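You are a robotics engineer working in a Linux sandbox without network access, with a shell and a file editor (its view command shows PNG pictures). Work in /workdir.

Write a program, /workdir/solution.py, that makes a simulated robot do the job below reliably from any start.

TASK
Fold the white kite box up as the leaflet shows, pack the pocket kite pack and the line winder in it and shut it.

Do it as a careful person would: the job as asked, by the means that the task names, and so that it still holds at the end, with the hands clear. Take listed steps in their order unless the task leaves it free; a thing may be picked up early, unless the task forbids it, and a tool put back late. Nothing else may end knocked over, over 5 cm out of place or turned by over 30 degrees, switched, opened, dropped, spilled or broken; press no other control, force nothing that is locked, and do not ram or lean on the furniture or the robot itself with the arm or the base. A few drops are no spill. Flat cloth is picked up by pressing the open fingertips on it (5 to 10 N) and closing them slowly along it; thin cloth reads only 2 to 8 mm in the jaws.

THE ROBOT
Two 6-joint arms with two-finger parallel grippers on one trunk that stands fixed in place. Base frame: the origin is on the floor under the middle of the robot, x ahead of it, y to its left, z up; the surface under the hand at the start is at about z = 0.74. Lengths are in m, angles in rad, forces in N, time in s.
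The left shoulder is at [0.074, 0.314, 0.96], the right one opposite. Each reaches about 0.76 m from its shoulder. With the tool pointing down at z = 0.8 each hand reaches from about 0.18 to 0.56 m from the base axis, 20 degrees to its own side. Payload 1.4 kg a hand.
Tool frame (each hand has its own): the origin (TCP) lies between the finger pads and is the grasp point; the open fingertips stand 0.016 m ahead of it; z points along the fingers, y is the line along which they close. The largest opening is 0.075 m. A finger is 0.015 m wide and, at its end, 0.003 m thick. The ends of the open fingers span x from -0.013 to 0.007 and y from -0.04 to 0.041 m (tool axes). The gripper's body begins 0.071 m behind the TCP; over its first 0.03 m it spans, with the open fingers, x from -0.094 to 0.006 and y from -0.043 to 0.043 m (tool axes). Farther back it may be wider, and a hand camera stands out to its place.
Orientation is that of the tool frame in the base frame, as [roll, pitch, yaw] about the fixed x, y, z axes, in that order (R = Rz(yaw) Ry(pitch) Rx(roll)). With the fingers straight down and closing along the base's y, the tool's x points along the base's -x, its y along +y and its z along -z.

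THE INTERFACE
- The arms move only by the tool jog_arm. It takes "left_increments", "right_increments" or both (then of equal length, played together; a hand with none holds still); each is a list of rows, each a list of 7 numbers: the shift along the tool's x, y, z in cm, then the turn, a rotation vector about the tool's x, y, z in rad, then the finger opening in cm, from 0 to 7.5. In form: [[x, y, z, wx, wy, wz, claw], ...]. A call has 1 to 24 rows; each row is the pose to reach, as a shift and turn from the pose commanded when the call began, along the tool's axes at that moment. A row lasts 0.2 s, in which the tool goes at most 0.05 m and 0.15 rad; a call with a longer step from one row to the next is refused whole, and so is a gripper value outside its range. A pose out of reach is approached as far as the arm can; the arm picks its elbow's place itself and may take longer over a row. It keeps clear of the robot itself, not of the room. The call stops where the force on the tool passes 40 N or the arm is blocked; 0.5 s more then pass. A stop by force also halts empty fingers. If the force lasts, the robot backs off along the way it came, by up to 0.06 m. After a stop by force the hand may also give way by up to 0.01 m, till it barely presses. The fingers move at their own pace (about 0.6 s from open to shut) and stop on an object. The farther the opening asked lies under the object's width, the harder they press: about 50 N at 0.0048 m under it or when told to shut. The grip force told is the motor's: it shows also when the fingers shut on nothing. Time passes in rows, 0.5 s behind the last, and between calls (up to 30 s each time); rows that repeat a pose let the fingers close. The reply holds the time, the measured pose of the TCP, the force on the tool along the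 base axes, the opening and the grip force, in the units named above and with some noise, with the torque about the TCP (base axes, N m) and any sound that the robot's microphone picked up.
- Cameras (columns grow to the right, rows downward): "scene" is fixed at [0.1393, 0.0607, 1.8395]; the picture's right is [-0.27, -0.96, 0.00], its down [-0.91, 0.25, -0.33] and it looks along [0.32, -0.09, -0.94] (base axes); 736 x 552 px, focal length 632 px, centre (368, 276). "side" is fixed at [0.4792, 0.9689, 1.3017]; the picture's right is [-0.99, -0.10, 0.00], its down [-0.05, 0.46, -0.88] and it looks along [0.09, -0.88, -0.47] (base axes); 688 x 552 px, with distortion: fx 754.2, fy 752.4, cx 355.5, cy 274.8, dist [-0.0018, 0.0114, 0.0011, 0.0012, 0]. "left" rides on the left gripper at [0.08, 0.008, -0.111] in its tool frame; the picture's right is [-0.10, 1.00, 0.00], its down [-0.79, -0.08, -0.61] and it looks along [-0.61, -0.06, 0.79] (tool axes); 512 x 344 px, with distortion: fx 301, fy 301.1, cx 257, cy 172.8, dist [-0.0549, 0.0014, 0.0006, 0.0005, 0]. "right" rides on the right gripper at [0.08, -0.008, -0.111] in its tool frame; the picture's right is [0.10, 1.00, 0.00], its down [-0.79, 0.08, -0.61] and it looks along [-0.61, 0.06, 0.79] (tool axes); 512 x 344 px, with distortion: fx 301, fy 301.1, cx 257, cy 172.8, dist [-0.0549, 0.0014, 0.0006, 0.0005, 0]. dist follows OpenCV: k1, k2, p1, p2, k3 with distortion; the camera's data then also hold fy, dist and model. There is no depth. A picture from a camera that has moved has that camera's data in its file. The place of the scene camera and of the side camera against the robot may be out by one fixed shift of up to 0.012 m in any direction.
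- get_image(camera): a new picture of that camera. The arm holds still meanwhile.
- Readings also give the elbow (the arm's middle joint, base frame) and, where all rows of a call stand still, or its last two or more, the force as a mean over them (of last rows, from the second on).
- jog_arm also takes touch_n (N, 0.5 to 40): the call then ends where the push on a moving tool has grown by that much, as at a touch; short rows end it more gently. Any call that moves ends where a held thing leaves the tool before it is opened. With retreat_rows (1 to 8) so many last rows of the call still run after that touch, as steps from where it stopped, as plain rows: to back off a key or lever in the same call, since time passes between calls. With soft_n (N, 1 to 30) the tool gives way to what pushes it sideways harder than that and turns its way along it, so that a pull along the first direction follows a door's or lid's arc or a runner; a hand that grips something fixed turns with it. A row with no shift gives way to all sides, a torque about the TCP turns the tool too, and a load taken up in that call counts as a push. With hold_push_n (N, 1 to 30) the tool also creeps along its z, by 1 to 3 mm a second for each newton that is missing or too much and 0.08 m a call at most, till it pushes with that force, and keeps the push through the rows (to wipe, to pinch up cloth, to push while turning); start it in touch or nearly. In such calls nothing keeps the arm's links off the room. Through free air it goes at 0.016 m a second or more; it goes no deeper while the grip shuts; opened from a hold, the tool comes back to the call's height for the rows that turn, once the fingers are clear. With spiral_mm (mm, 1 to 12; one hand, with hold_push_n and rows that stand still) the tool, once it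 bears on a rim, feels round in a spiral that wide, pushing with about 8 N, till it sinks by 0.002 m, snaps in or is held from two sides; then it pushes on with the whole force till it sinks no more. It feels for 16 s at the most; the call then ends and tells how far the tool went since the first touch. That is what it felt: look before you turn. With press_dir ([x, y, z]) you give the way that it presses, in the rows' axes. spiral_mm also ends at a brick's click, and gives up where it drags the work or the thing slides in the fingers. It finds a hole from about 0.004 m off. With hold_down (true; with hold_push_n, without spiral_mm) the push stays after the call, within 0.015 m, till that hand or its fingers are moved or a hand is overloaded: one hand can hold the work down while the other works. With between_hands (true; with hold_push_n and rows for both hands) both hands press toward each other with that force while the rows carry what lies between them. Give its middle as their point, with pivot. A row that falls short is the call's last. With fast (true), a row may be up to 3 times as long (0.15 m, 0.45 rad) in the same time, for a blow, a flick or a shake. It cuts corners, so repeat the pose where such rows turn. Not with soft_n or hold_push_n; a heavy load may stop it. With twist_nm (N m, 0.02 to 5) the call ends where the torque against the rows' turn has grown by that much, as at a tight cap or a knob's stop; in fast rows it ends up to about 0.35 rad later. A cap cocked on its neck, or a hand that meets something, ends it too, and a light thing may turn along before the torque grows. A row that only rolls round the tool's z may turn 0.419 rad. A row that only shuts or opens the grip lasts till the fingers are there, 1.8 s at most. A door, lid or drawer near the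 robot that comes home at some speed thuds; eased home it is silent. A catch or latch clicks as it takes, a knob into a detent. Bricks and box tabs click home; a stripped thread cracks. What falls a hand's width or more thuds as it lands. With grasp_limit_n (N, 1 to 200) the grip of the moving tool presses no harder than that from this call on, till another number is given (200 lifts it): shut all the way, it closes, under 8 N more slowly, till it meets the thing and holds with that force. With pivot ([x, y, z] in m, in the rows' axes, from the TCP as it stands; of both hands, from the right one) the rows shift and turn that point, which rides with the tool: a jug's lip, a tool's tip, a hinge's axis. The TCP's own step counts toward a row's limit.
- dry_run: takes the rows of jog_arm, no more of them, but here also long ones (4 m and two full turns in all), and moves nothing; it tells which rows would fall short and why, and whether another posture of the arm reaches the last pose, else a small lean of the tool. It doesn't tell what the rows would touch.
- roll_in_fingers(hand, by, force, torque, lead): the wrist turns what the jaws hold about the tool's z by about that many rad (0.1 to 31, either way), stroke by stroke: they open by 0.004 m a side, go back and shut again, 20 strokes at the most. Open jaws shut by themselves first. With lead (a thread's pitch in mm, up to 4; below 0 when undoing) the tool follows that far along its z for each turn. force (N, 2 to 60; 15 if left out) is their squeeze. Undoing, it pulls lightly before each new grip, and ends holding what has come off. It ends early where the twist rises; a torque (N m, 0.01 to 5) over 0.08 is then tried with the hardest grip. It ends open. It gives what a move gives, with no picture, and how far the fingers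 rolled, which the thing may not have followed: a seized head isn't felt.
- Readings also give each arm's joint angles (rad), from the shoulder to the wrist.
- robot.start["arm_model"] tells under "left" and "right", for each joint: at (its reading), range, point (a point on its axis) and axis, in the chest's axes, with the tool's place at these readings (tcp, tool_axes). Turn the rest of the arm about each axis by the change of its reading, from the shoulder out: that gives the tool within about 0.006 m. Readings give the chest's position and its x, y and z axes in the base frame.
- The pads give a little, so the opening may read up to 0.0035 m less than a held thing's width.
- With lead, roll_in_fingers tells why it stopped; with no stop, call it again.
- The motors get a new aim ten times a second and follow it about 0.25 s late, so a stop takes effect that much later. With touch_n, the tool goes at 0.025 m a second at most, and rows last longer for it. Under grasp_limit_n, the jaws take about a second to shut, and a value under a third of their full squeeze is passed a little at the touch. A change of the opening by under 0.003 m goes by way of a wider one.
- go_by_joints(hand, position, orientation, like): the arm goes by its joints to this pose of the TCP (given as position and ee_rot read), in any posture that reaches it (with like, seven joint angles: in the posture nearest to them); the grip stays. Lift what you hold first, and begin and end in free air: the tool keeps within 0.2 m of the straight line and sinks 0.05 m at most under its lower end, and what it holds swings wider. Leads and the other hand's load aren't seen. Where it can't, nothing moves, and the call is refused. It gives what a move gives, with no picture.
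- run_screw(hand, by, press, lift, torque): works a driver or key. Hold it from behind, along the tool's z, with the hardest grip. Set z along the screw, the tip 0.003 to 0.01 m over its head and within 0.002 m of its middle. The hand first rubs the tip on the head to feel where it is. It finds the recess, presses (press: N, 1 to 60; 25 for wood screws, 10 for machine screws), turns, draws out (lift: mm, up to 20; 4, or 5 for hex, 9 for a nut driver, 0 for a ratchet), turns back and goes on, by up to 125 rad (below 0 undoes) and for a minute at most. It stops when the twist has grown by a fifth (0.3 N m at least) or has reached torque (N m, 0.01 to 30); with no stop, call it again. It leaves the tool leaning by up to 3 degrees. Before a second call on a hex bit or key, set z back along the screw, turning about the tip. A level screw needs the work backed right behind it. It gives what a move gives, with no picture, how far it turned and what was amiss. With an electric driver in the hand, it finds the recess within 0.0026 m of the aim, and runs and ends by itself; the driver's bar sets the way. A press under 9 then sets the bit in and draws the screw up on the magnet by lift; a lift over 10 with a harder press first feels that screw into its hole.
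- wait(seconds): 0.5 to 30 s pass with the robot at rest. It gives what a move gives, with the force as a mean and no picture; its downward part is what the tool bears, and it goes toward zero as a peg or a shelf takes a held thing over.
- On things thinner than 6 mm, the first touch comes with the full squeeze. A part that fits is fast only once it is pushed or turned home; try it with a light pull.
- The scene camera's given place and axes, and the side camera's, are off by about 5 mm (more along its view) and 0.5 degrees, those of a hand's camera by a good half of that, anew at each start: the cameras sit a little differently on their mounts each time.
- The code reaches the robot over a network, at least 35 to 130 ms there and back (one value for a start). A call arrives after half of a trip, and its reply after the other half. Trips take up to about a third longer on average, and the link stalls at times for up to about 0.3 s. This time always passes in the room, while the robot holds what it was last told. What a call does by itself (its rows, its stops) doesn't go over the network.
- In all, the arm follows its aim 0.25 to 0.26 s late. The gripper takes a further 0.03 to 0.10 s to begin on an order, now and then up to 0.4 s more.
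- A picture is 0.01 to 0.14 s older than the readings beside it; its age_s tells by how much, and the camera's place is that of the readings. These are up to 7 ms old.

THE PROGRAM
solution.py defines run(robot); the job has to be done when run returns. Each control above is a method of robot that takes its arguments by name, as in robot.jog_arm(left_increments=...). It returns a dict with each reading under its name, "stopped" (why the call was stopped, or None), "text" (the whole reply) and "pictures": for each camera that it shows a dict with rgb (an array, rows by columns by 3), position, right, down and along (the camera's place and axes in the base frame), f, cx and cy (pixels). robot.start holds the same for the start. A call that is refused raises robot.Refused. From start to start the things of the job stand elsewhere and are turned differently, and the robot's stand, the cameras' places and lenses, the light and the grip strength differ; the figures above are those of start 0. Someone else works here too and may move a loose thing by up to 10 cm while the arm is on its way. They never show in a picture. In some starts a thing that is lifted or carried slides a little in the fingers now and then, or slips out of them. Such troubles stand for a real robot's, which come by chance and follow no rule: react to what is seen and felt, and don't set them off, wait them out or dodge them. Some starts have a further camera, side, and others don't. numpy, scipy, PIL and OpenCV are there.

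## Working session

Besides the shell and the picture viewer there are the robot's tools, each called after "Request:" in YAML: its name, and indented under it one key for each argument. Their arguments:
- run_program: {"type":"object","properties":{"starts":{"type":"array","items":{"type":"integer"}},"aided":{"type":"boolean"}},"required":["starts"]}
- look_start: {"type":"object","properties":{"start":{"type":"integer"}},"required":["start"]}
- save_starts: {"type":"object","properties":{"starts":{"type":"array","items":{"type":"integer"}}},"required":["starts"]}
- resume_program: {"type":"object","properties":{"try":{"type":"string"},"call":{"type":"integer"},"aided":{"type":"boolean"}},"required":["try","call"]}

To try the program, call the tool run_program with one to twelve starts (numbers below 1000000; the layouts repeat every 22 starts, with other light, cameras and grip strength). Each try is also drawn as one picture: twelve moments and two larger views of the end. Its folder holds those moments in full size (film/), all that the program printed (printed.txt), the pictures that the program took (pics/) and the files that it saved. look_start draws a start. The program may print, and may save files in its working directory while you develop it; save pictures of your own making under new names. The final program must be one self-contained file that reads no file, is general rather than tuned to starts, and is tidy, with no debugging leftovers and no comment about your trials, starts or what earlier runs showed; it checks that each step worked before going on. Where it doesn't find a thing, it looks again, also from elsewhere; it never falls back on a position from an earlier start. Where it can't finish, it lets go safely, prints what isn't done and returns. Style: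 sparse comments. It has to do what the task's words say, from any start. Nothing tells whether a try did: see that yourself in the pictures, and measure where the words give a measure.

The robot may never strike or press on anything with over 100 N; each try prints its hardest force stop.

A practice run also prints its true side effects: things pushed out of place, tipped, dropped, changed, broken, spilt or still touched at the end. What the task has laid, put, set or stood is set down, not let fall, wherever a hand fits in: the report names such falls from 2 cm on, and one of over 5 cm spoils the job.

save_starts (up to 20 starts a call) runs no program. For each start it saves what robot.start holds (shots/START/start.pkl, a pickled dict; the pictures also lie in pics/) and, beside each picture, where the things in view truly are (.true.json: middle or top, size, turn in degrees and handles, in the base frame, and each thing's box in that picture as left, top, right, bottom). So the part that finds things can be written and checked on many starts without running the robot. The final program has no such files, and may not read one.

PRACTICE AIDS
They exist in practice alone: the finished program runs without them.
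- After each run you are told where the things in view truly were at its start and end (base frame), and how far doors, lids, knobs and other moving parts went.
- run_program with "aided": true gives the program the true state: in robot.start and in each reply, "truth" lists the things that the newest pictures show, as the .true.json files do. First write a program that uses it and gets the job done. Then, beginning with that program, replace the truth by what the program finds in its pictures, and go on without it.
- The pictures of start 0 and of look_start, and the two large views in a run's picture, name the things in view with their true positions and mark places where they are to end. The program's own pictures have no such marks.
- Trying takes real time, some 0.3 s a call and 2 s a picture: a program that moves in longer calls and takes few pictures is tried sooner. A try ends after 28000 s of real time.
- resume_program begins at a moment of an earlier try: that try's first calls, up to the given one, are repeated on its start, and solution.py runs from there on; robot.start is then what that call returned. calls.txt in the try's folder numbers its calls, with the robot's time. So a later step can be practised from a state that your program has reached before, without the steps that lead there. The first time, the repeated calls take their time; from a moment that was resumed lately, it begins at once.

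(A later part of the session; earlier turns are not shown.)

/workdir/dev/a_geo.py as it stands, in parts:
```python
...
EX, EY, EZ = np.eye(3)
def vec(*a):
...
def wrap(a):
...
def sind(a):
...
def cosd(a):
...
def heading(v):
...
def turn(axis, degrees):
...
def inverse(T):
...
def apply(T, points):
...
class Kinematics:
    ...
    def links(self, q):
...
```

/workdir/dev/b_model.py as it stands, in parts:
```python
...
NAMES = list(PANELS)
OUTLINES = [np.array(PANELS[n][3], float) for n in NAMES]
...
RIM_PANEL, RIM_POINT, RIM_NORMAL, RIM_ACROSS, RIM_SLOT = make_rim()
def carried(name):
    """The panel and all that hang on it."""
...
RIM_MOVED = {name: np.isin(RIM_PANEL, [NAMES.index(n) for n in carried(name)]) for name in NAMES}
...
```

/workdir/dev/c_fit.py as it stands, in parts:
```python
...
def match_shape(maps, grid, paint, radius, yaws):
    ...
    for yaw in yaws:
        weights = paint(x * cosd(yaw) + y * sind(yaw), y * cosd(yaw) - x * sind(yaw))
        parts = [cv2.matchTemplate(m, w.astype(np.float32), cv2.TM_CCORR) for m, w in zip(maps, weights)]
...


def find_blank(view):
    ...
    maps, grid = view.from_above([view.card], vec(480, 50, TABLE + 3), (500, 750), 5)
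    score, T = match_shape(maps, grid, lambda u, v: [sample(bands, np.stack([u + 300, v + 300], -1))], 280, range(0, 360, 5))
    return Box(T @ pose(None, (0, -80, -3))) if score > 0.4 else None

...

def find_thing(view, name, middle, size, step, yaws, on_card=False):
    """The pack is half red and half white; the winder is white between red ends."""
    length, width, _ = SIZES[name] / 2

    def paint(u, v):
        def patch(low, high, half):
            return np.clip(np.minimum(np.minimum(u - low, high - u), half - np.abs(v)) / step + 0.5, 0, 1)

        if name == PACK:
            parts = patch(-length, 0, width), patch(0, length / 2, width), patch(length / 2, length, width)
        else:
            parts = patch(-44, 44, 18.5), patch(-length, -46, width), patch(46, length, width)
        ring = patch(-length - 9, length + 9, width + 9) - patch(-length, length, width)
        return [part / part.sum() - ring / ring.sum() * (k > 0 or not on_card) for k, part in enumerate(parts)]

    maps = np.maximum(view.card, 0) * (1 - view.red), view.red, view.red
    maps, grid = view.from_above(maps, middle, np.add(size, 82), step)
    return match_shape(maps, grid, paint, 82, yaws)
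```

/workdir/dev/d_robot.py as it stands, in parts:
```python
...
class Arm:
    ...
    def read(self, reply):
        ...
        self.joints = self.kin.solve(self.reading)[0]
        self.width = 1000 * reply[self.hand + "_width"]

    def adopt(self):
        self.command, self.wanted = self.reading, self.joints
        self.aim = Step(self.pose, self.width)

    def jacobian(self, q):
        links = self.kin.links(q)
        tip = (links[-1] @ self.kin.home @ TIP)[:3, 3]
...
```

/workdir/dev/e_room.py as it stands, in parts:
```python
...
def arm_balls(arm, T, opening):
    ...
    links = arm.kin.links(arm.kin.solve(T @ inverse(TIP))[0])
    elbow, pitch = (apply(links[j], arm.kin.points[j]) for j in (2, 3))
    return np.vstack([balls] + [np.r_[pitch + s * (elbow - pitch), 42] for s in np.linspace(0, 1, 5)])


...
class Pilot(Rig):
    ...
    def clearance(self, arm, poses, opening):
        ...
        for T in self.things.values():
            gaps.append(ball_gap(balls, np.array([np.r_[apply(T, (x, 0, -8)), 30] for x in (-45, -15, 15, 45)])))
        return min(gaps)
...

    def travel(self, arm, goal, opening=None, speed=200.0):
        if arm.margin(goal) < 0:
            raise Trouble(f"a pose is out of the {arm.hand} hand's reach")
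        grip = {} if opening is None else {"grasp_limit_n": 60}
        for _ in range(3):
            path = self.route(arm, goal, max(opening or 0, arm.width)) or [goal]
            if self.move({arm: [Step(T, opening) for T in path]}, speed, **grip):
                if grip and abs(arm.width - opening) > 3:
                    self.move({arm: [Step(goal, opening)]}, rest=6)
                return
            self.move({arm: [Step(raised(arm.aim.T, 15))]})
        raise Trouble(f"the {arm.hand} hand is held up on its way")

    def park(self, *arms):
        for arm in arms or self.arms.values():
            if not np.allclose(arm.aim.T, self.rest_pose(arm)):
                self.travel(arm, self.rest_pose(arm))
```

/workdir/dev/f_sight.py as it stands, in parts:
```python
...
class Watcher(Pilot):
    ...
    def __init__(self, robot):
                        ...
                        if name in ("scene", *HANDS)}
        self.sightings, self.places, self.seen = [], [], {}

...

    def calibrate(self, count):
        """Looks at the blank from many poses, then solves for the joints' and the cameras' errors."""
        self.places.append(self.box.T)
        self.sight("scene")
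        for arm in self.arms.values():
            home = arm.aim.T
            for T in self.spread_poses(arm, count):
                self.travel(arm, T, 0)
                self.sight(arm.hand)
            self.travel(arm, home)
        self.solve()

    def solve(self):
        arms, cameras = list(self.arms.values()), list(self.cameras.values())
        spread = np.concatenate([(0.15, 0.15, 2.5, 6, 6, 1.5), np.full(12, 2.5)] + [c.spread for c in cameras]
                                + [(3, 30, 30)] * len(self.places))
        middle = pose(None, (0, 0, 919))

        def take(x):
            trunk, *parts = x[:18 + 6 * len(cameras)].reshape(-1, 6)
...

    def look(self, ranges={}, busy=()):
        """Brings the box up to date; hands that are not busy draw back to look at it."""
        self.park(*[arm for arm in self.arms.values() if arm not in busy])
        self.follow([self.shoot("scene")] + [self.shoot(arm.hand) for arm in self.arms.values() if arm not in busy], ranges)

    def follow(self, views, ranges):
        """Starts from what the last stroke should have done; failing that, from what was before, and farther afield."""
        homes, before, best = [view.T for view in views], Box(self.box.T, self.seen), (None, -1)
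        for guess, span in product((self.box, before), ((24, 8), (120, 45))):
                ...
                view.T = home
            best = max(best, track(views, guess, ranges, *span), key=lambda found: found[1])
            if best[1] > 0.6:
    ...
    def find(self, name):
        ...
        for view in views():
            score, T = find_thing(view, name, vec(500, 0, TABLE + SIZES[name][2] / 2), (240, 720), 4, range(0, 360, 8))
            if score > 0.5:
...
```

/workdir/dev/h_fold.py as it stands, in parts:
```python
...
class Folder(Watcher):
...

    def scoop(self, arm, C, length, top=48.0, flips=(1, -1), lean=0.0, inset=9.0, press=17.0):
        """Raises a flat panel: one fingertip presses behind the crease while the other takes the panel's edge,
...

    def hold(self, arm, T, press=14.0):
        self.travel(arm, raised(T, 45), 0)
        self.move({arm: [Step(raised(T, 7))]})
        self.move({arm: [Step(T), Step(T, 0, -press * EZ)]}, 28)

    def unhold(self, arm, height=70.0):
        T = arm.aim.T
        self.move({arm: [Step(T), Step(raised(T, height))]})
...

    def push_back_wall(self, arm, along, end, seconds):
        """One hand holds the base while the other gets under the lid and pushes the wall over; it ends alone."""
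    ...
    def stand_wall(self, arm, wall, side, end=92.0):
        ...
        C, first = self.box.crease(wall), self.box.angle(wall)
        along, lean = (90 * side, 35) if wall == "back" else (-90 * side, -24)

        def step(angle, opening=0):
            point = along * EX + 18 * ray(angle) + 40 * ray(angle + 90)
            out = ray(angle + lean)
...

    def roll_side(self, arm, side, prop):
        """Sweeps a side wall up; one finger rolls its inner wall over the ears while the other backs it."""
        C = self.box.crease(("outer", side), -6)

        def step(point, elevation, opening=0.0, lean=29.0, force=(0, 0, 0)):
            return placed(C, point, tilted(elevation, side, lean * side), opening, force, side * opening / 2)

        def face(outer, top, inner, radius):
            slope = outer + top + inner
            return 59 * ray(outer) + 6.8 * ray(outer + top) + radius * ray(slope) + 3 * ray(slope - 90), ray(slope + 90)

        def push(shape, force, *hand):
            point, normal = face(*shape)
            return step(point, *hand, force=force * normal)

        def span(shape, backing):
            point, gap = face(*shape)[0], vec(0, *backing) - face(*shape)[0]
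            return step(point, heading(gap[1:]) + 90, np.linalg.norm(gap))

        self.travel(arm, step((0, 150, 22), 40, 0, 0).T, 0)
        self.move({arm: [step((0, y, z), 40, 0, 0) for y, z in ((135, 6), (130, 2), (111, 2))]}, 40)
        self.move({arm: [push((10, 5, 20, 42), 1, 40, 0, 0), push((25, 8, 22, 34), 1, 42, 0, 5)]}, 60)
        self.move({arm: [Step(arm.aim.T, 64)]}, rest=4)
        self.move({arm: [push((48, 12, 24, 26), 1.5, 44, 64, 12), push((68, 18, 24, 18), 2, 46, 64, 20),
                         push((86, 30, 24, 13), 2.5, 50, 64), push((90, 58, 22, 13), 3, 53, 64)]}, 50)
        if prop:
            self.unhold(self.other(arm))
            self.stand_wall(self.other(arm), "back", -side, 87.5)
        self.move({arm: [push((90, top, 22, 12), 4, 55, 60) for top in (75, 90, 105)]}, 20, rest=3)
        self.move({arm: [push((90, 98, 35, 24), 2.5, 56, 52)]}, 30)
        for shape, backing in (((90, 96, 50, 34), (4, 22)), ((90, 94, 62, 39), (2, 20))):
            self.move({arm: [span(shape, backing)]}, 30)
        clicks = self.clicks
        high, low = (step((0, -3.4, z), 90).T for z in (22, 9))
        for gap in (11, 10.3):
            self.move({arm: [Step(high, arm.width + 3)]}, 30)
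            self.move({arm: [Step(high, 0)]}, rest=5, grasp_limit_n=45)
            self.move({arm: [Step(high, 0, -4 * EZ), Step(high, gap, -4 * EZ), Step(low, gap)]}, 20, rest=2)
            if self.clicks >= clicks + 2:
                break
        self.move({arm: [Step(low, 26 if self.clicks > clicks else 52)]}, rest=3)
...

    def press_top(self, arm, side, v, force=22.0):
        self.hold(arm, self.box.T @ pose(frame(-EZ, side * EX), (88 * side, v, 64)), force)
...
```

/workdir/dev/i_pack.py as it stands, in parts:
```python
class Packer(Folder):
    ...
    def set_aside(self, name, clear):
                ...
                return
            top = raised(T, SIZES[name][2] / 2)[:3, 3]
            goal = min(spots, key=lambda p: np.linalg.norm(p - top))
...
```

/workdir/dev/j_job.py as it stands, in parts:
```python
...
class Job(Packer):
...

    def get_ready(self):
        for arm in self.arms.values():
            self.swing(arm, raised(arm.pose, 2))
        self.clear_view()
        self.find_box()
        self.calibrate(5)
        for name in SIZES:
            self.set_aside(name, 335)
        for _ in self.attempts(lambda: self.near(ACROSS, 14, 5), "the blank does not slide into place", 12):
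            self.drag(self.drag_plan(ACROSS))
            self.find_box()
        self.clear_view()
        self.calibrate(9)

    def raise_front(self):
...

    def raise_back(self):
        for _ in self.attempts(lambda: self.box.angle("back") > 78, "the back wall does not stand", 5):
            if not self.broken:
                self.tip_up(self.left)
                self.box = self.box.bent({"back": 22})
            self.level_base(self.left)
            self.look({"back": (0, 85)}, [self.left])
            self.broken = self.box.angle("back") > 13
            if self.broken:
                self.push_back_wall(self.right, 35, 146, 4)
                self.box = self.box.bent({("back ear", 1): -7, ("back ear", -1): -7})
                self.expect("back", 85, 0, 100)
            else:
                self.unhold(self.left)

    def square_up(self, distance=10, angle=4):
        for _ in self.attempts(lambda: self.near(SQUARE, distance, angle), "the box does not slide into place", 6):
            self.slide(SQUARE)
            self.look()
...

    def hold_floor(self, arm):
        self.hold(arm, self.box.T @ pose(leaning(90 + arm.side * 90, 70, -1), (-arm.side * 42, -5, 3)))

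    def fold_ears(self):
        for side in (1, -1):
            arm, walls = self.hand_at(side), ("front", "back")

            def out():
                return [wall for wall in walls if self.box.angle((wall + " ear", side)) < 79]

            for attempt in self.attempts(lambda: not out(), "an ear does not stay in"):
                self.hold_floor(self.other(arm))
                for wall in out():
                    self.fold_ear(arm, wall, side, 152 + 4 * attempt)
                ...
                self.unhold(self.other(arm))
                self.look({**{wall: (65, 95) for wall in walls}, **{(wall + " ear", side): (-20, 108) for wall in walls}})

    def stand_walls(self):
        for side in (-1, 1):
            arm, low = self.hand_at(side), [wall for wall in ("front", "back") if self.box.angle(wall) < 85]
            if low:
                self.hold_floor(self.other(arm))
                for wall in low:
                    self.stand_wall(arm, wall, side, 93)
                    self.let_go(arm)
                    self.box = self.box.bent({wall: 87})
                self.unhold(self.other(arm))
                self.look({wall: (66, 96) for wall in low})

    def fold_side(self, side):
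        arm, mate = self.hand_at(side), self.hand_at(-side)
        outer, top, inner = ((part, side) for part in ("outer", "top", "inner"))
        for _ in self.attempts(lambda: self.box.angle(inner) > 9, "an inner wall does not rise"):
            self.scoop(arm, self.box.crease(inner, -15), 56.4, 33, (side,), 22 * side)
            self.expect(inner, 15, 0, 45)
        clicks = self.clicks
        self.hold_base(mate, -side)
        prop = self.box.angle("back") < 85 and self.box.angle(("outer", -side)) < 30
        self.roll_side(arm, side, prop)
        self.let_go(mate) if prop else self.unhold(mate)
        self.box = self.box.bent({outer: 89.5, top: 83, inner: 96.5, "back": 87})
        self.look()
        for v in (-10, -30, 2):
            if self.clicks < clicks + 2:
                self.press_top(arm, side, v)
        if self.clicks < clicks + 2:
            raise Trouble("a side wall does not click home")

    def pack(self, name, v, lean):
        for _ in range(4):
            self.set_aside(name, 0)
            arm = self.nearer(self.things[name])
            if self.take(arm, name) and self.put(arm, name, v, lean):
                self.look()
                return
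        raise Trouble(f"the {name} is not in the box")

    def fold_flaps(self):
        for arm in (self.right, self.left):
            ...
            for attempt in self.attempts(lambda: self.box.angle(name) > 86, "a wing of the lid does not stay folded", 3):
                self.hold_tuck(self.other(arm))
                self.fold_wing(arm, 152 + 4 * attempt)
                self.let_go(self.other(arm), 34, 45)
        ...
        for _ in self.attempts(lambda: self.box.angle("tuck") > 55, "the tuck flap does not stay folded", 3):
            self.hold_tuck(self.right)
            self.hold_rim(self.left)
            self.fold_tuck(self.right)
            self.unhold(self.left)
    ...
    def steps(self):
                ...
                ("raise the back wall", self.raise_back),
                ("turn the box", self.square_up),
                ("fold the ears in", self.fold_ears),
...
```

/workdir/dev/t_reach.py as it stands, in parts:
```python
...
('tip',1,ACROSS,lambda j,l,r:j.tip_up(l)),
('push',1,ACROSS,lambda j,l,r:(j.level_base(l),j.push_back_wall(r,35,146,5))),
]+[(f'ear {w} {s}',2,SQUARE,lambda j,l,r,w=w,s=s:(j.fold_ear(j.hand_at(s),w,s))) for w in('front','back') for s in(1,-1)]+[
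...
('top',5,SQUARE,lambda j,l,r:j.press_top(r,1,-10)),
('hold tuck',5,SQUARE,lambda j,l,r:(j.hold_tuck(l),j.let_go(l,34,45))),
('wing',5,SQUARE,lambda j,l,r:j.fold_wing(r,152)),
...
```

```bash
cd /workdir
python3 - <<'E'
exec(open('/workdir/dev/ed.py').read())
# --- robot
sub('d_robot.py','''        self.width = 1000 * reply[self.hand + "_width"]
''','''        self.width = 1000 * reply[self.hand + "_width"]
        self.posture = list(reply[self.hand + "_joint angles"])
''')
fn('d_robot.py','adopt','''
    def adopt(self):
        """After a stop the commanded pose is known only roughly."""
        self.command, self.wanted, self.lost = self.reading, self.joints, True
        self.aim = Step(self.pose, self.width)
''')
fn('d_robot.py','swing','''
    def pin_command(self, arm):
        """A tiny move to an absolute pose, in free air, makes the commanded pose known again."""
        step = Step(pose(None, 2 * EZ) @ arm.pose, arm.aim.opening)
        command = arm.command_for(step)
        angles = Rotation.from_matrix(command[:3, :3]).as_euler("xyz")
        try:
            self.note(self.robot.go_by_joints(hand=arm.hand, position=(command[:3, 3] / 1000).tolist(),
                                              orientation=angles.tolist(), like=arm.posture))
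        except self.robot.Refused:
            return
        arm.command, arm.aim = command, step
        arm.lost = False
        if self.reply["stopped"]:
            arm.adopt()
''')
sub('e_room.py','''    elbow, pitch = (apply(links[j], arm.kin.points[j]) for j in (2, 3))
    return np.vstack([balls] + [np.r_[pitch + s * (elbow - pitch), 42] for s in np.linspace(0, 1, 5)])''',
'''    elbow, pitch = (apply(links[j], arm.kin.points[j]) for j in (2, 3))
    motor = [np.r_[apply(links[3], arm.kin.wrist - offset), 34] for offset in (vec(50, 0, 0), vec(35, 0, 35))]
    return np.vstack([balls] + motor + [np.r_[pitch + s * (elbow - pitch), 42] for s in np.linspace(0, 1, 5)])''')
fn('e_room.py','travel','''
    def travel(self, arm, goal, opening=None, speed=200.0):
        if arm.margin(goal) < 0:
            raise Trouble(f"a pose is out of the {arm.hand} hand's reach")
        grip = {} if opening is None else {"grasp_limit_n": 60}
        for _ in range(3):
            if arm.lost:
                self.pin_command(arm)
            path = self.route(arm, goal, max(opening or 0, arm.width)) or [goal]
            if not self.move({arm: [Step(T, opening) for T in path]}, speed, **grip):
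                self.move({arm: [Step(raised(arm.aim.T, 15))]})
            elif not arm.lost:
                if grip and abs(arm.width - opening) > 3:
                    self.move({arm: [Step(goal, opening)]}, rest=6)
                return
        raise Trouble(f"the {arm.hand} hand is held up on its way")
''')
# --- sight
fn('f_sight.py','off_by','')
fn('f_sight.py','calibrate','''
    def calibrate(self, count):
        """Looks at the blank from many poses, then solves for the joints' and the cameras' errors."""
        for _ in range(3):
            kept = len(self.sightings)
            self.places.append(self.box.T)
            self.sight("scene")
            for arm in self.arms.values():
                home = arm.aim.T
                for T in self.spread_poses(arm, count):
                    self.travel(arm, T, 0)
                    self.sight(arm.hand)
                self.travel(arm, home)
            self.find_box()
            if np.linalg.norm(self.box.T[:3, 3] - self.places[-1][:3, 3]) < 4:
                return self.solve()
            del self.sightings[kept:]
        raise Trouble("the flat box does not lie still")
''')
fn('f_sight.py','look','''
    def look(self, ranges={}, busy=()):
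        """Brings the box up to date; hands that are not busy draw back to look at it."""
        free = [arm for arm in self.arms.values() if arm not in busy]
        self.park(*free)
        self.views = [self.shoot("scene")] + [self.shoot(arm.hand) for arm in free]
        self.follow(self.views, ranges)
''')
sub('f_sight.py','track(views, guess, ranges, *span)','track(views, guess, ranges, self.latched, *span)')
sub('f_sight.py','self.sightings, self.places, self.seen = [], [], {}','self.sightings, self.places, self.views = [], [], []\n        self.seen, self.latched = {}, set()')
fn('c_fit.py','scan','''
def scan(views, box, name, low, high, shown):
    """The angle of one crease that the pictures bear out best."""
    C = inverse(box.crease(name))
    lever = max(np.linalg.norm(apply(C @ T, np.c_[o, np.zeros(len(o))])[:, 1:], axis=1).max()
                for n, T, o in zip(NAMES, box.poses(), OUTLINES) if n in carried(name))
    angles = np.arange(low, high, np.clip(260 / lever, 1.5, 4))
    scores = [support(views, box.bent({name: a}), RIM_MOVED[name] & shown) - 0.03 * abs(a - box.angle(name)) for a in angles]
    return box.bent({name: angles[np.argmax(scores)]})
''')
fn('c_fit.py','track','''
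def track(views, box, ranges, latched, shift=24, spin=8):
    """Follows the box after a stroke; ranges names the creases that it has worked, with the angles they may have."""
    ears = [(part, side) for part in ("front ear", "back ear") for side in latched]
    fixed = ears + [name for side in latched for name in carried(("outer", side))]
    shown = ~np.isin(RIM_PANEL, [NAMES.index(name) for name in ears]) & ~(RIM_SLOT & np.isin(np.sign(RIM_POINT[:, 0]), list(latched)))
    steady = shown & ~np.any([RIM_MOVED[name] for name in ranges] + [~shown], 0)
    box = search(views[0], box, shift, spin)
    loose = {name: 5 for name in NAMES[1:] if abs(box.angle(name)) > 3 and name not in fixed}
    if box.angle("back") > 40:
        loose.setdefault("lid", 1.5)
    box = fit(views, box, {"turn": 3, "shift": 6, **{n: 6 for n in ("front", "back", "lid") if abs(box.angle(n)) > 3 and n not in ranges}},
              (0.03, 0.2), (8, 5), steady)[0]
    for name, (low, high) in ranges.items():
        box = scan(views, box, name, low, high, shown)
    slack = {"turn": 2, "shift": 4, **loose, **{name: 4 for name in ranges}}
    box, _, (agree, tried) = fit(views, box, slack, (0.1, 0.6), (6, 4, 3, 3), shown)
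    return box, agree.sum() / (tried.sum() + 20)
''')
sub('c_fit.py','paint(x * cosd(yaw) + y * sind(yaw), y * cosd(yaw) - x * sind(yaw))','paint(x * cosd(yaw) + y * sind(yaw), y * cosd(yaw) - x * sind(yaw), yaw)')
sub('c_fit.py','lambda u, v: [sample','lambda u, v, _: [sample')
fn('c_fit.py','find_thing','''
def find_thing(view, name, middle, size, step, yaws, on_card=False):
    """Finds a thing by its top face. The pack is half red and half white; the winder is white between red ends."""
    length, width, height = SIZES[name] / 2
    eye = view.T[:3, 3] - middle
    flank = 2 * height * eye / (eye[2] + 2 * height)

    def paint(u, v, yaw):
        def patch(low, high, half, at=(0, 0)):
            inward = np.minimum(np.minimum(u - at[0] - low, high - u + at[0]), half - np.abs(v - at[1]))
            return np.clip(inward / step + 0.5, 0, 1)

        def outline(border):
            foot = turn(EZ, -yaw) @ flank
            return np.max([patch(-length - border, length + border, width + border, s * foot) for s in (0, 0.5, 1)], 0)

        if name == PACK:
            parts = patch(-length, 0, width), patch(0, length / 2, width), patch(length / 2, length, width)
        else:
            parts = patch(-44, 44, 18.5), patch(-length, -46, width), patch(46, length, width)
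        ring = outline(9) - outline(0)
        return [part / part.sum() - ring / ring.sum() * (k > 0 or not on_card) for k, part in enumerate(parts)]

    maps = np.maximum(view.card, 0) * (1 - view.red), view.red, view.red
    maps, grid = view.from_above(maps, middle, np.add(size, 90), step)
    return match_shape(maps, grid, paint, 90, yaws)
''')
sub('f_sight.py','TABLE + SIZES[name][2] / 2)','TABLE + SIZES[name][2])')
sub('e_room.py','apply(T, (x, 0, -8)), 30','apply(T, (x, 0, -17)), 30')
sub('i_pack.py','top = raised(T, SIZES[name][2] / 2)[:3, 3]','top = T[:3, 3]')
E
cat dev/t_find.py; grep -n "stopped\b" dev/[a-s]_*.py; python3 -c "
import pickle; print(pickle.load(open('shots/11/start.pkl','rb')).keys())"
```

```text
exec(open('/workdir/dev/t_lib.py').read())
import json,time
for n in range(22):
    s=pickle.load(open(f'/workdir/shots/{n}/start.pkl','rb'))
    t=json.load(open(glob.glob(f'/workdir/shots/{n}/**/*scene.true.json',recursive=True)[0])); t=t if isinstance(t,list) else t['things']; d={x['name']:x for x in t}
    t0=time.process_time(); v=View(s['pictures']['scene']); b=find_blank(v); out=[n]
    e=lambda T,x,m=360: (np.round(T[:2,3]-1000*np.array(x['centre'][:2])).astype(int).tolist(),round((heading(T[:3,0])-x['yaw']+m/2)%m-m/2,1))
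    if b:
        b,c,(ag,tr)=fit([v],b,{'turn':5,'shift':20},(.01,.1),(8,5,3,3)); out+=[e(b.T,d['white kite box']),ag.sum(),tr.sum()]
    t1=time.process_time()
    for name in SIZES:
        sc,T=find_thing(v,name,(500,0),(230,700),4,range(0,360 if name==PACK else 180,8)); out+=[round(sc,2),e(T,d[name],180) if name in d else None]
    print(*out)
dev/d_robot.py:131:        if self.reply["stopped"]:
dev/d_robot.py:176:            if reply["stopped"] or "out of reach" in reply["text"]:
dev/d_robot.py:179:                row = re.search(r"stopped in row (\d+).*left the tool", reply["text"])
dict_keys(['stopped', 'text', 'time_s', 'left_position', 'left_ee_rot', 'left_force', 'left_ft_torque', 'left_width', 'left_finger_force', 'left_joint angles', 'left_elbow', 'right_position', 'right_ee_rot', 'right_force', 'right_ft_torque', 'right_width', 'right_finger_force', 'right_joint angles', 'right_elbow', 'chest position', 'chest axes', 'pictures', 'arm_model'])
```

```bash
cd /workdir && python3 - <<'E'
exec(open('/workdir/dev/ed.py').read())
sub('e_room.py','''            if not self.move({arm: [Step(T, opening) for T in path]}, speed, **grip):
                self.move({arm: [Step(raised(arm.aim.T, 15))]})
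            elif not arm.lost:
                if grip and abs(arm.width - opening) > 3:
                    self.move({arm: [Step(goal, opening)]}, rest=6)
                return
''','''            if self.move({arm: [Step(T, opening) for T in path]}, speed, **grip):
                if grip and abs(arm.width - opening) > 3:
                    self.move({arm: [Step(goal, opening)]}, rest=6)
                return
            self.move({arm: [Step(raised(arm.aim.T, 15))]})
''')
sub('h_fold.py','press=17.0','press=16.0')
fn('h_fold.py','hold','''
    def hold(self, arm, T, press=14.0):
        self.travel(arm, raised(T, 45), 0)
        self.move({arm: [Step(raised(T, 9))]}, 70)
        if not self.move({arm: [Step(T), Step(T, 0, -press * EZ)]}, 26):
            self.move({arm: [Step(arm.aim.T, 0, -0.8 * press * EZ)]}, 26)
''')
fn('h_fold.py','push_back_wall','''
    def push_back_wall(self, arm, along=35.0, end=146.0):
        """One hand holds the base while the other gets under the lid and pushes the wall over. It ends alone,
        its fingertips lodged in the lid's crease."""
        C, mate = self.box.crease("back"), self.other(arm)

        def step(flip, radius, angle, elevation, push=0.0, down=0.0):
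            point = radius * ray(angle) + 4 * ray(angle - 90) + along * np.interp(radius, (60, 190), (1, -0.3)) * EX
            return placed(C, point, tilted(elevation, flip), 0, push * ray(angle + 90) - down * EZ)

        def steps(flip):
            under = ((225, 8, 40), (190, 7, 40), (190, 25, 40, 0.5), (175, 45, 40, 1), (140, 58, 40, 1), (90, 58, 38, 1.5))
            return ([step(flip, *row) for row in under] + [step(flip, 65, a, max(38, a - 45), 2.5) for a in (58, 75, 90, 105, 118)],
                    [step(flip, r, a, 72 + (a - 120) / 4, 2.5, 3 + (a - 120) / 4) for r, a in np.linspace((64, 120), (59, end), 4)])

        flip = self.best_flip(arm, lambda flip: sum(steps(flip), []))
        first, second = steps(flip)
        self.travel(arm, first[0].T, 0)
        self.move({arm: first + second[:1]}, 70)
        T = mate.aim.T
        out = backed(raised(T, 20), 70)
        self.move({mate: [Step(T), Step(raised(T, 20)), Step(out), Step(pose(None, 10 * EZ - 135 * C[:3, 1]) @ out)]})
        self.move({arm: second + [step(flip, 58, end + 4, 79, 3, 12)]}, 40, rest=3)
        self.probe("pushed")
        self.note(self.robot.wait(seconds=4))
        self.move({arm: [step(flip, 62, a, a / 2 + 5) for a in np.linspace(end, 95, 5)] + [step(flip, 62, 70, 45), step(flip, 130, 55, 45)]}, 60)
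''')
sub('h_fold.py','''along, lean = (90 * side, 35) if wall == "back" else (-90 * side, -24)''','''along, lean, up, inward = (90 * side, 38, 31, 32) if wall == "back" else (-90 * side, -24, 18, 40)''')
sub('h_fold.py','point = along * EX + 18 * ray(angle) + 40 * ray(angle + 90)','point = along * EX + up * ray(angle) + inward * ray(angle + 90)')
fn('h_fold.py','press_top','')
fn('h_fold.py','roll_side','''
    def roll_side(self, arm, side, prop):
        """Brings a side wall up; one finger rolls its inner wall over the ears while the other backs it."""
        C = self.box.crease(("outer", side), -6)

        def step(point, elevation, opening=0.0, lean=29.0, force=(0, 0, 0), finger=side):
            return placed(C, point, tilted(elevation, side, lean * side), opening, force, finger * opening / 2)

        def face(outer, top, inner, radius):
            slope = outer + top + inner
            return 59 * ray(outer) + 6.8 * ray(outer + top) + radius * ray(slope) + 3 * ray(slope - 90), ray(slope + 90)

        def push(shape, force, *hand):
            point, normal = face(*shape)
            return step(point, *hand, force=force * normal)

        def span(shape, backing):
            point, gap = face(*shape)[0], vec(0, *backing) - face(*shape)[0]
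            return step(point, heading(gap[1:]) + 90, np.linalg.norm(gap))

        def behind(outer, radius, elevation, lean, force=0.0):
            return step(radius * ray(outer) + 3 * ray(outer - 90), elevation, 62, lean, force * ray(outer + 90), -side)

        sprung = self.box.angle(("outer", side)) > 35
        if sprung:
            self.travel(arm, backed(behind(22, 62, 36, 12).T, 45), 62)
            self.move({arm: [behind(22, 62, 36, 12), behind(36, 44, 36, 12), behind(60, 42, 40, 20, 1), behind(88, 42, 46, 29, 2)]}, 50)
        else:
            self.travel(arm, step((0, 150, 22), 40, 0, 0).T, 0)
            self.move({arm: [step((0, y, z), 40, 0, 0) for y, z in ((138, 8), (132, 3.5), (126, 2), (111, 2))]}, 36)
            self.move({arm: [push((10, 5, 20, 42), 1, 40, 0, 0), push((25, 8, 22, 34), 1, 42, 0, 5)]}, 60)
            self.move({arm: [Step(arm.aim.T, 64)]}, rest=4)
            self.move({arm: [push((48, 12, 24, 26), 1.5, 44, 64, 12), push((68, 18, 24, 18), 2, 46, 64, 20),
                             push((86, 30, 24, 13), 2.5, 50, 64), push((90, 58, 22, 13), 3, 53, 64)]}, 50)
        if prop:
            self.unhold(self.other(arm))
            self.stand_wall(self.other(arm), "back", -side, 87.5)
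        if sprung:
            self.move({arm: [span((90, 85, 45, 30), (3, 28))]}, 30)
        else:
            self.move({arm: [push((90, top, 22, 12), 4, 55, 60) for top in (75, 90, 105)]}, 20, rest=3)
            self.move({arm: [push((90, 98, 35, 24), 2.5, 56, 52)]}, 30)
        self.move({arm: [span((90, 96, 50, 34), (4, 22)), span((90, 94, 62, 39), (2, 20))]}, 30)
        self.probe("rolled")
        return self.latch(arm, *(step((0, -3.4, z), 90).T for z in (22, 11)))

    def latch(self, arm, high, low):
        """Squeezes the rolled wall a little further each time till its tabs click into their slots."""
        goal = self.clicks + 2

        def squeeze(gap, force=45):
            self.move({arm: [Step(high, arm.width + 3.2)]}, 40)
            self.move({arm: [Step(high, gap)]}, rest=4, grasp_limit_n=force)
            self.probe(f"gap {gap} w {arm.width:.1f} clicks {self.clicks - goal + 2}")

        def bear():
            self.move({arm: [Step(high, None, -4 * EZ), Step(low)]}, 25, rest=2)
            self.probe(f"gap bear w {arm.width:.1f} clicks {self.clicks - goal + 2}")

        for round in range(OPT.pop("rounds", 2)):
            hard = (round + OPT["v"]) % 2
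            for _ in range(4):
                if self.clicks < goal and arm.width > (10 if hard else 14.5):
                    squeeze(0 if hard else 11.5)
            if hard and self.clicks < goal:
                if arm.width > 9 or round:
                    squeeze(0)
                self.move({arm: [Step(high, 0)]}, rest=4, grasp_limit_n=4)
                self.probe(f"gap soft w {arm.width:.1f} clicks {self.clicks - goal + 2}")
                bear()
            for gap in (11, 10.3, 9.7, 9.1, 8.5, 7.8, 7):
                if self.clicks < goal:
                    squeeze(gap)
                if self.clicks < goal:
                    bear()
        self.move({arm: [Step(arm.aim.T, 30)]}, rest=3)
        self.move({arm: [Step(raised(arm.aim.T, 80))]})
        return self.clicks >= goal - 1
''')
# --- job
fn('j_job.py','get_ready','''
    def get_ready(self):
        self.clear_view()
        self.find_box()
        if not self.sightings:
            self.calibrate(5)
        for name in SIZES:
            self.set_aside(name, 335)
        for _ in self.attempts(lambda: self.near(ACROSS, 14, 5), "the blank does not slide into place", 12):
            self.drag(self.drag_plan(ACROSS))
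            self.find_box()
        self.clear_view()
        self.calibrate(9)
''')
fn('j_job.py','raise_back','''
    def raise_back(self):
        for _ in self.attempts(lambda: self.box.angle("back") > 78, "the back wall does not stand", 5):
            if not 5 < self.box.angle("back") < 40:
                self.bring_to(ACROSS, 25, 8)
            if not self.broken:
                self.tip_up(self.left)
                self.box = self.box.bent({"back": 22})
            self.level_base(self.left)
            self.look({"back": (0, 85)}, [self.left])
            self.broken = self.box.angle("back") > 13
            if self.broken:
                self.push_back_wall(self.right)
                self.box = self.box.bent({"back": 85, ("back ear", 1): -11, ("back ear", -1): -11})
                self.look({"back": (0, 100), ("back ear", 1): (-28, 5), ("back ear", -1): (-28, 5)})
            else:
                self.unhold(self.left)
''')
fn('j_job.py','square_up','''
    def bring_to(self, goal, distance=10, angle=4):
        for _ in self.attempts(lambda: self.near(goal, distance, angle), "the box does not slide into place", 6):
            self.slide(goal)
            self.look()
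''')
sub('j_job.py','self.square_up)','lambda: self.bring_to(SQUARE))')
fn('j_job.py','hold_floor','''
    def hold_floor(self, arm):
        self.hold(arm, self.box.T @ pose(turn(EX, 10) @ leaning(90 + arm.side * 90, 70, -1), (-arm.side * 42, -8, 3)))
''')
sub('j_job.py','''    def fold_ears(self):
        for side in (1, -1):
''','''    def fold_ears(self):
        for side in self.open_sides():
''')
sub('j_job.py','''self.box.angle((wall + " ear", side)) < 79]''','''self.box.angle((wall + " ear", side)) < least]''')
sub('j_job.py','def fold_ears(self):','def fold_ears(self, least=79):')
sub('j_job.py','''                self.hold_floor(self.other(arm))
                for wall in out():''','''                self.bring_to(SQUARE, 16, 6)
                self.hold_floor(self.other(arm))
                for wall in out():''')
sub('j_job.py','wall: (65, 95)','wall: (60, 95)')
fn('j_job.py','fold_ears','''+
    def open_sides(self):
        return [side for side in (1, -1) if side not in self.latched]
''')
fn('j_job.py','stand_walls','''
    def stand_walls(self):
        def low():
            return [wall for wall, least in (("back", 77), ("front", 84.5)) if self.box.angle(wall) < least]

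        for attempt in self.attempts(lambda: not low(), "the long walls do not stand upright"):
            side = (-1, 1)[attempt % 2]
            arm = self.hand_at(side)
            self.bring_to(SQUARE, 16, 6)
            self.hold_floor(self.other(arm))
            for wall in low():
                self.stand_wall(arm, wall, side, 93)
                self.let_go(arm)
                self.box = self.box.bent({wall: 88 if wall == "front" else 81})
            self.unhold(self.other(arm))
            self.look({"front": (62, 96), "back": (62, 96), ("front ear", side): (50, 100), ("back ear", side): (50, 100)})
            self.fold_ears(70)
''')
fn('j_job.py','fold_side','''
    def fold_side(self, side):
        arm, mate = self.hand_at(side), self.hand_at(-side)
        outer, top, inner = ((part, side) for part in ("outer", "top", "inner"))
        for _ in self.attempts(lambda: side in self.latched, "a side wall does not click home"):
            self.bring_to(SQUARE, 16, 6)
            if self.box.angle(outer) < 35:
                self.fold_ears(70)
                if not self.latched:
                    self.stand_walls()
                for _ in self.attempts(lambda: self.box.angle(inner) > 9, "an inner wall does not rise"):
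                    self.scoop(arm, self.box.crease(inner, -15), 56.4, 33, (side,), 22 * side)
                    self.expect(inner, 15, 0, 45)
            self.hold_base(mate, -side)
            prop = self.box.angle("back") < 85.5 and not self.latched
            clicked = self.roll_side(arm, side, prop)
            self.let_go(mate) if prop else self.unhold(mate)
            if clicked:
                self.latched.add(side)
                self.box = self.box.bent({outer: 89.5, top: 82, inner: 97.5, "back": 87, ("front ear", side): 90, ("back ear", side): 90})
                self.look()
            else:
                self.box = self.box.bent({outer: 53, top: 55, inner: 60})
                self.look({outer: (0, 96), top: (0, 100), inner: (0, 115), "front": (62, 96), "back": (62, 96)})
''')
fn('j_job.py','pack','''
    def pack(self, name, v, lean):
        for _ in self.attempts(lambda: self.in_box(name) is not None, f"the {name} is not in the box"):
            self.bring_to(SQUARE, 16, 6)
            self.set_aside(name, 0)
            arm = self.nearer(self.things[name])
            if self.take(arm, name):
                self.put(arm, name, v, lean)
            self.look()
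''')
sub('j_job.py','''                self.hold_tuck(self.other(arm))
                self.fold_wing(arm, 152 + 4 * attempt)''','''                self.bring_to(SQUARE, 12, 4)
                self.hold_tuck(self.other(arm))
                self.fold_wing(arm, 156 + 4 * attempt)''')
sub('j_job.py','''            self.hold_tuck(self.right)
''','''            self.bring_to(SQUARE, 12, 4)
            self.hold_tuck(self.right)
''')
sub('j_job.py','''            self.hold_rim(self.left)
            self.lower_lid(self.right)''','''            self.bring_to(SQUARE, 10, 4)
            self.hold_rim(self.left)
            self.lower_lid(self.right)''')
fn('i_pack.py','on_tuck','''+
    def in_box(self, name):
        """Where the last look shows the thing in the box, in the box's frame; None if it does not."""
        middle = apply(self.box.T, (0, 0, 3 + SIZES[name][2]))
        score, T = max((find_thing(view, name, middle, (45, 45), 3, range(0, 360, 6), True) for view in self.views), key=lambda found: found[0])
        self.probe(f"slid in box {name[-4:]} {score:.2f} {apply(inverse(self.box.T), T[:3, 3]).round()} {wrap(heading(T[:3, 0]) - heading(self.box.T[:3, 0])):.0f}")
        return inverse(self.box.T) @ T if score > 0.4 else None
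''')
E
sed -i "s/j.push_back_wall(r,35,146,5)/j.push_back_wall(r)/; /^('top',5/d; s/^OPT=.*/OPT={'v':0}/" dev/t_reach.py
python3 - <<'E'
s=open('/workdir/dev/t_reach.py').read()
s=s.replace("('hold tuck'","('regain',4,SQUARE,lambda j,l,r:(j.box.angles.update({('outer',1):52,('top',1):56,('inner',1):61}),j.roll_side(r,1,False))),\n('hold tuck'")
open('/workdir/dev/t_reach.py','w').write(s)
E
python3 dev/t_reach.py
```

```text
[[-148.  -88.    2.  -88.    2. -118.]
 [ 173.  118.  175.   88.  178.  118.]]
scoop front    m=0.28 step 13/14 [ 37.  51.  75.  72. 135.  25.] [0.3  0.26 0.22 0.34 0.39 0.17]
pinch front    m=0.36 step 14/23 [ 52.  71.  73.  63. 158.  36.] [0.37 0.35 0.33 0.35 0.33 0.18]
tip            m=0.63 step 12/20 [ 55.  33. 101.  40. 143.  19.] [0.62 0.63 0.62 0.63 0.64 0.62]
push           m=0.26 step 23/36 [ -1.  50.  65.  73.  69. -22.] [0.31 0.19 0.27 0.24 0.14 0.31]
ear front 1    m=0.52 step 11/19 [ 15.  47. 109.  26.  50.  88.] [0.49 0.53 0.57 0.47 0.37 0.64]
ear front -1   m=0.52 step 11/19 [ 15.  47. 109.  26.  50.  88.] [0.49 0.53 0.47 0.57 0.64 0.37]
ear back 1     m=0.43 step 11/19 [ 19.  39. 127. -22.  69.  93.] [0.41 0.44 0.46 0.39 0.33 0.41]
ear back -1    m=0.42 step 11/19 [ 19.  39. 127. -22.  69.  93.] [0.41 0.44 0.39 0.46 0.41 0.33]
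floor          m=1.11 step 2/4 [ 38.  37. 112.  11.  80. -52.] [1.05 1.14 1.16 1.07 1.06 1.1 ]
stand front 1  m=0.78 step 0/8 [ 44.  12. 131.  12. 113.  39.] [0.74 0.83 0.74 0.83 0.81 0.76]
stand front -1 m=0.78 step 0/8 [ 44.  12. 131.  12. 113.  39.] [0.74 0.83 0.83 0.74 0.77 0.81]
stand back 1   m=0.77 step 7/8 [ 42.  14. 131.   3. 116.  34.] [0.73 0.82 0.73 0.82 0.8  0.76]
stand back -1  m=0.77 step 7/8 [ 42.  14. 131.   3. 116.  34.] [0.73 0.82 0.82 0.73 0.76 0.8 ]
scoop 1        m=0.78 step 13/14 [ 35.  29. 106.  44. 129.  28.] [0.71 0.77 0.76 0.73 0.68 0.85]
scoop -1       m=0.77 step 13/14 [ 35.  29. 106.  44. 129.  28.] [0.71 0.77 0.73 0.76 0.85 0.68]
base 1         m=0.98 step 2/4 [ 35.  34. 119.  -2.  92.  38.] [0.92 1.04 0.94 1.02 0.96 1.  ]
base -1        m=0.98 step 2/4 [ 35.  34. 119.  -2.  92.  38.] [0.92 1.04 1.02 0.94 1.   0.96]
roll 1         m=0.58 step 10/83 [ 14.  21. 142. -25.  65.  35.] [0.52 0.65 0.58 0.6  0.5  0.54]
roll -1        m=0.59 step 10/83 [ 14.  21. 142. -25.  65.  35.] [0.52 0.65 0.6  0.58 0.54 0.5 ]
regain         m=0.60 step 0/73 [ -4.  30. 125.  10.  37.  10.] [0.54 0.6  0.58 0.61 0.53 0.58]
hold tuck      m=0.27 step 0/5 [ 22.  37.  57.  73.  56. -63.] [0.32 0.2  0.28 0.26 0.14 0.38]
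wing           m=0.28 step 2/45 [  1.  14.  93.  72.  55. -75.] [0.28 0.28 0.28 0.28 0.28 0.17]
tuck           m=0.12 step 27/31 [ 46.  25. 154. -81. 100. -82.] [0.09 0.14 0.09 0.15 0.14 0.1 ]
rim            m=0.21 step 2/6 [ 13.  28. 123.  21.  59. 106.] [0.2  0.22 0.16 0.27 0.33 0.09]
lower          m=0.44 step 0/19 [ 17.  46.  60.  63.  35. -60.] [0.5  0.36 0.4  0.48 0.57 0.21]
shut           m=0.16 step 6/40 [ 37.  52.  52.  79.  66. -51.] [0.22 0.07 0.18 0.12 0.22 0.09]
```

```bash
cd /workdir && cat > /tmp/t.py <<'E'
exec(open('/workdir/dev/t_reach.py').read().split("if __name__")[0])
d=pickle.load(open('/workdir/runs/069_start1/state11.pkl','rb')); T,a=d['box']; print(T[:2,3],heading(T[:3,0]),{short(k):round(v) for k,v in a.items()},np.degrees(d['arms']['right']['offsets']))
print({short(k):v for k,v in d['true']['angles'].items()})
for real in (0,1):
  j=Dry(Box(T,a))
  if real:
    for h,arm in j.arms.items(): arm.offsets=d['arms'][h]['offsets']; arm.trunk=d['arms'][h]['trunk']
  j.lower_lid(j.right)
  for arm,t,o in j.rec[:9]: print(why(arm,t.T),np.degrees(arm.joints_for(t.T)).round(),round(arm.margin(t.T),2))
E
python3 /tmp/t.py
```

```text
[402.45  -2.83] -88.028345423986 {'front': 84, 'fe+': 89, 'fe-': 90, 'back': 84, 'be+': 87, 'be-': 89, 'i+': 94, 'o+': 89, 't+': 81, 'i-': 96, 'o-': 86, 't-': 83, 'w+': 92, 'w-': 87, 'tuck': 75, 'lid': 2} [ 0.88  0.24 -0.34 -0.99 -0.13  0.86]
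{'lid': -41.5, 'tuck': 71.0, 'w-': 87.3, 'be+': 89.4, 'w+': 86.3, 'back': 83.3, 't+': 81.1, 'i+': 98.2, 'o+': 89.5, 'be-': 89.4, 'fe+': 89.4, 'o-': 89.5, 'front': 83.4, 't-': 81.5, 'fe-': 89.5, 'i-': 97.8}
(array([ 16.,  61.,  34.,  82.,  33., -64.]), np.float64(0.1)) [ 16.  62.  32.  83.  32. -64.] 0.07
(array([ 17.,  58.,  47.,  72.,  33., -64.]), np.float64(0.27)) [ 17.  58.  46.  72.  32. -64.] 0.27
(array([ 19.,  50.,  59.,  67.,  38., -63.]), np.float64(0.37)) [ 19.  50.  58.  67.  37. -63.] 0.37
(array([ 21.,  46.,  64.,  65.,  43., -63.]), np.float64(0.41)) [ 21.  46.  63.  65.  42. -63.] 0.41
(array([ 23.,  42.,  69.,  62.,  48., -62.]), np.float64(0.45)) [ 23.  43.  68.  62.  48. -62.] 0.45
(array([ 25.,  39.,  73.,  60.,  54., -61.]), np.float64(0.5)) [ 25.  39.  73.  59.  53. -61.] 0.5
(array([ 28.,  36.,  78.,  57.,  59., -59.]), np.float64(0.54)) [ 28.  37.  77.  57.  58. -59.] 0.54
(array([ 31.,  34.,  82.,  54.,  65., -58.]), np.float64(0.58)) [ 31.  34.  81.  54.  64. -58.] 0.59
(array([ 33.,  31.,  88.,  50.,  68., -56.]), np.float64(0.67)) [ 33.  32.  87.  49.  67. -57.] 0.67
(array([ 16.,  61.,  34.,  82.,  33., -64.]), np.float64(0.1)) [ 16.  71.  14.  94.  32. -66.] -0.25
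(array([ 17.,  58.,  47.,  72.,  33., -64.]), np.float64(0.27)) [ 16.  61.  40.  77.  32. -65.] 0.19
(array([ 19.,  50.,  59.,  67.,  38., -63.]), np.float64(0.37)) [ 19.  53.  54.  70.  37. -65.] 0.31
(array([ 21.,  46.,  64.,  65.,  43., -63.]), np.float64(0.41)) [ 21.  48.  59.  68.  42. -64.] 0.35
(array([ 23.,  42.,  69.,  62.,  48., -62.]), np.float64(0.45)) [ 23.  44.  65.  65.  48. -63.] 0.4
(array([ 25.,  39.,  73.,  60.,  54., -61.]), np.float64(0.5)) [ 25.  41.  70.  62.  53. -62.] 0.45
(array([ 28.,  36.,  78.,  57.,  59., -59.]), np.float64(0.54)) [ 28.  38.  74.  60.  58. -61.] 0.5
(array([ 31.,  34.,  82.,  54.,  65., -58.]), np.float64(0.58)) [ 30.  36.  79.  57.  64. -59.] 0.54
(array([ 33.,  31.,  88.,  50.,  68., -56.]), np.float64(0.67)) [ 32.  33.  85.  52.  67. -58.] 0.63
```

```bash
cd /workdir && cat > /tmp/t.py <<'E'
exec(open('/workdir/dev/t_reach.py').read().split("if __name__")[0])
d=pickle.load(open('/workdir/runs/069_start1/state11.pkl','rb')); T,a=d['box']
for x,yaw in ((402,-88),(410,-86),(390,-93)):
 T=pose(turn(EZ,yaw),(x,-3,740))
 for el,lean in ((-13,56),(-13,64),(-13,72),(5,64),(15,56),(25,56),(25,64)):
  j=Dry(Box(T,a))
  for h,arm in j.arms.items(): arm.offsets=d['arms'][h]['offsets']; arm.trunk=d['arms'][h]['trunk']
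  j.push_round(j.right,"lid",36,92,68,lambda a: tilted(np.interp(a, (0, 68), (el, 8)), 1, np.interp(a, (0, 50), (lean, 25))),lambda a:2)
  print(x,yaw,el,lean,why(j.right,j.rec[0][1].T)[0],np.array([arm.margin(t.T) for arm,t,o in j.rec[:8]]))
 j=Dry(Box(T,{**a,'lid':36}))
 for h,arm in j.arms.items(): arm.offsets=d['arms'][h]['offsets']; arm.trunk=d['arms'][h]['trunk']
 j.shut(j.right); ms=np.array([arm.margin(t.T) for arm,t,o in j.rec]); i=ms.argmin(); print('shut',ms[::2],i,why(j.right,j.rec[i][1].T))
E
python3 /tmp/t.py
```

```text
402 -88 -13 56 [ 16.  61.  34.  82.  33. -64.] [-0.25  0.19  0.31  0.35  0.4   0.45  0.5   0.54]
402 -88 -13 64 [ 15.  54.  51.  68.  26. -62.] [0.27 0.41 0.45 0.45 0.47 0.5  0.52 0.55]
402 -88 -13 72 [ 13.  49.  65.  53.  19. -56.] [0.29 0.29 0.41 0.53 0.54 0.54 0.55 0.56]
402 -88 5 64 [ 16.  38.  79.  39.  30. -62.] [0.48 0.48 0.59 0.69 0.79 0.76 0.72 0.69]
402 -88 15 56 [ 19.  32.  86.  33.  41. -64.] [0.66 0.66 0.75 0.84 0.9  0.85 0.81 0.76]
402 -88 25 56 [ 19.  26.  97.  19.  43. -66.] [0.71 0.71 0.8  0.89 0.97 0.99 0.91 0.84]
402 -88 25 64 [ 17.  27. 100.  12.  35. -65.] [0.56 0.56 0.68 0.79 0.89 0.99 0.94 0.85]
shut [-0.13  0.02 -0.01 -0.04  0.16  0.31  0.48  0.65  0.81  0.96  1.12  1.09  0.93  0.8   1.02  1.    0.78  0.73  0.68  0.69] 0 (array([ 34.,  58.,  28.,  96.,  67., -56.]), np.float64(-0.13))
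410 -86 -13 56 [ 17.  71.  14.  95.  33. -68.] [-0.32 -0.25  0.16  0.24  0.31  0.37  0.43  0.49]
410 -86 -13 64 [ 11.  71.  22.  93.  26. -75.] [-0.11  0.2   0.31  0.34  0.37  0.42  0.46  0.5 ]
410 -86 -13 72 [ 13.  56.  52.  64.  19. -62.] [0.28 0.28 0.4  0.44 0.44 0.46 0.48 0.5 ]
410 -86 5 64 [ 16.  42.  72.  46.  29. -66.] [0.46 0.46 0.57 0.68 0.72 0.69 0.67 0.65]
410 -86 15 56 [ 18.  35.  80.  38.  39. -67.] [0.64 0.64 0.73 0.82 0.84 0.8  0.76 0.72]
410 -86 25 56 [ 19.  29.  92.  23.  42. -68.] [0.69 0.69 0.78 0.86 0.92 0.94 0.87 0.8 ]
410 -86 25 64 [ 17.  30.  95.  17.  33. -68.] [0.53 0.54 0.65 0.76 0.87 0.94 0.89 0.81]
shut [-0.29 -0.1  -0.15 -0.05  0.09  0.26  0.44  0.62  0.79  0.95  1.11  1.1   0.94  0.8   1.03  0.98  0.75  0.7   0.64  0.65] 0 (array([ 34.,  66.,  14., 103.,  67., -58.]), np.float64(-0.29))
390 -93 -13 56 [ 16.  46.  61.  63.  33. -56.] [0.38 0.51 0.55 0.56 0.58 0.6  0.62 0.64]
390 -93 -13 64 [ 14.  42.  73.  50.  27. -52.] [0.42 0.42 0.53 0.64 0.66 0.65 0.65 0.65]
390 -93 -13 72 [ 13.  39.  84.  32.  21. -44.] [0.31 0.31 0.43 0.55 0.68 0.7  0.68 0.66]
390 -93 5 64 [ 16.  30.  93.  26.  32. -53.] [0.52 0.52 0.63 0.73 0.84 0.88 0.83 0.78]
390 -93 15 56 [ 19.  25.  97.  24.  43. -57.] [0.71 0.71 0.8  0.89 0.97 0.95 0.89 0.84]
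390 -93 25 56 [ 20.  20. 107.  11.  47. -59.] [0.77 0.78 0.87 0.95 1.03 1.07 0.99 0.91]
390 -93 25 64 [ 17.  21. 110.   3.  39. -58.] [0.63 0.63 0.75 0.85 0.95 1.05 1.02 0.91]
shut [-0.03  0.16  0.14  0.12  0.27  0.4   0.54  0.7   0.84  0.98  1.12  1.09  0.95  0.83  1.02  1.02  0.83  0.78  0.74  0.75] 0 (array([ 35.,  49.,  46.,  85.,  67., -50.]), np.float64(0.05))
```

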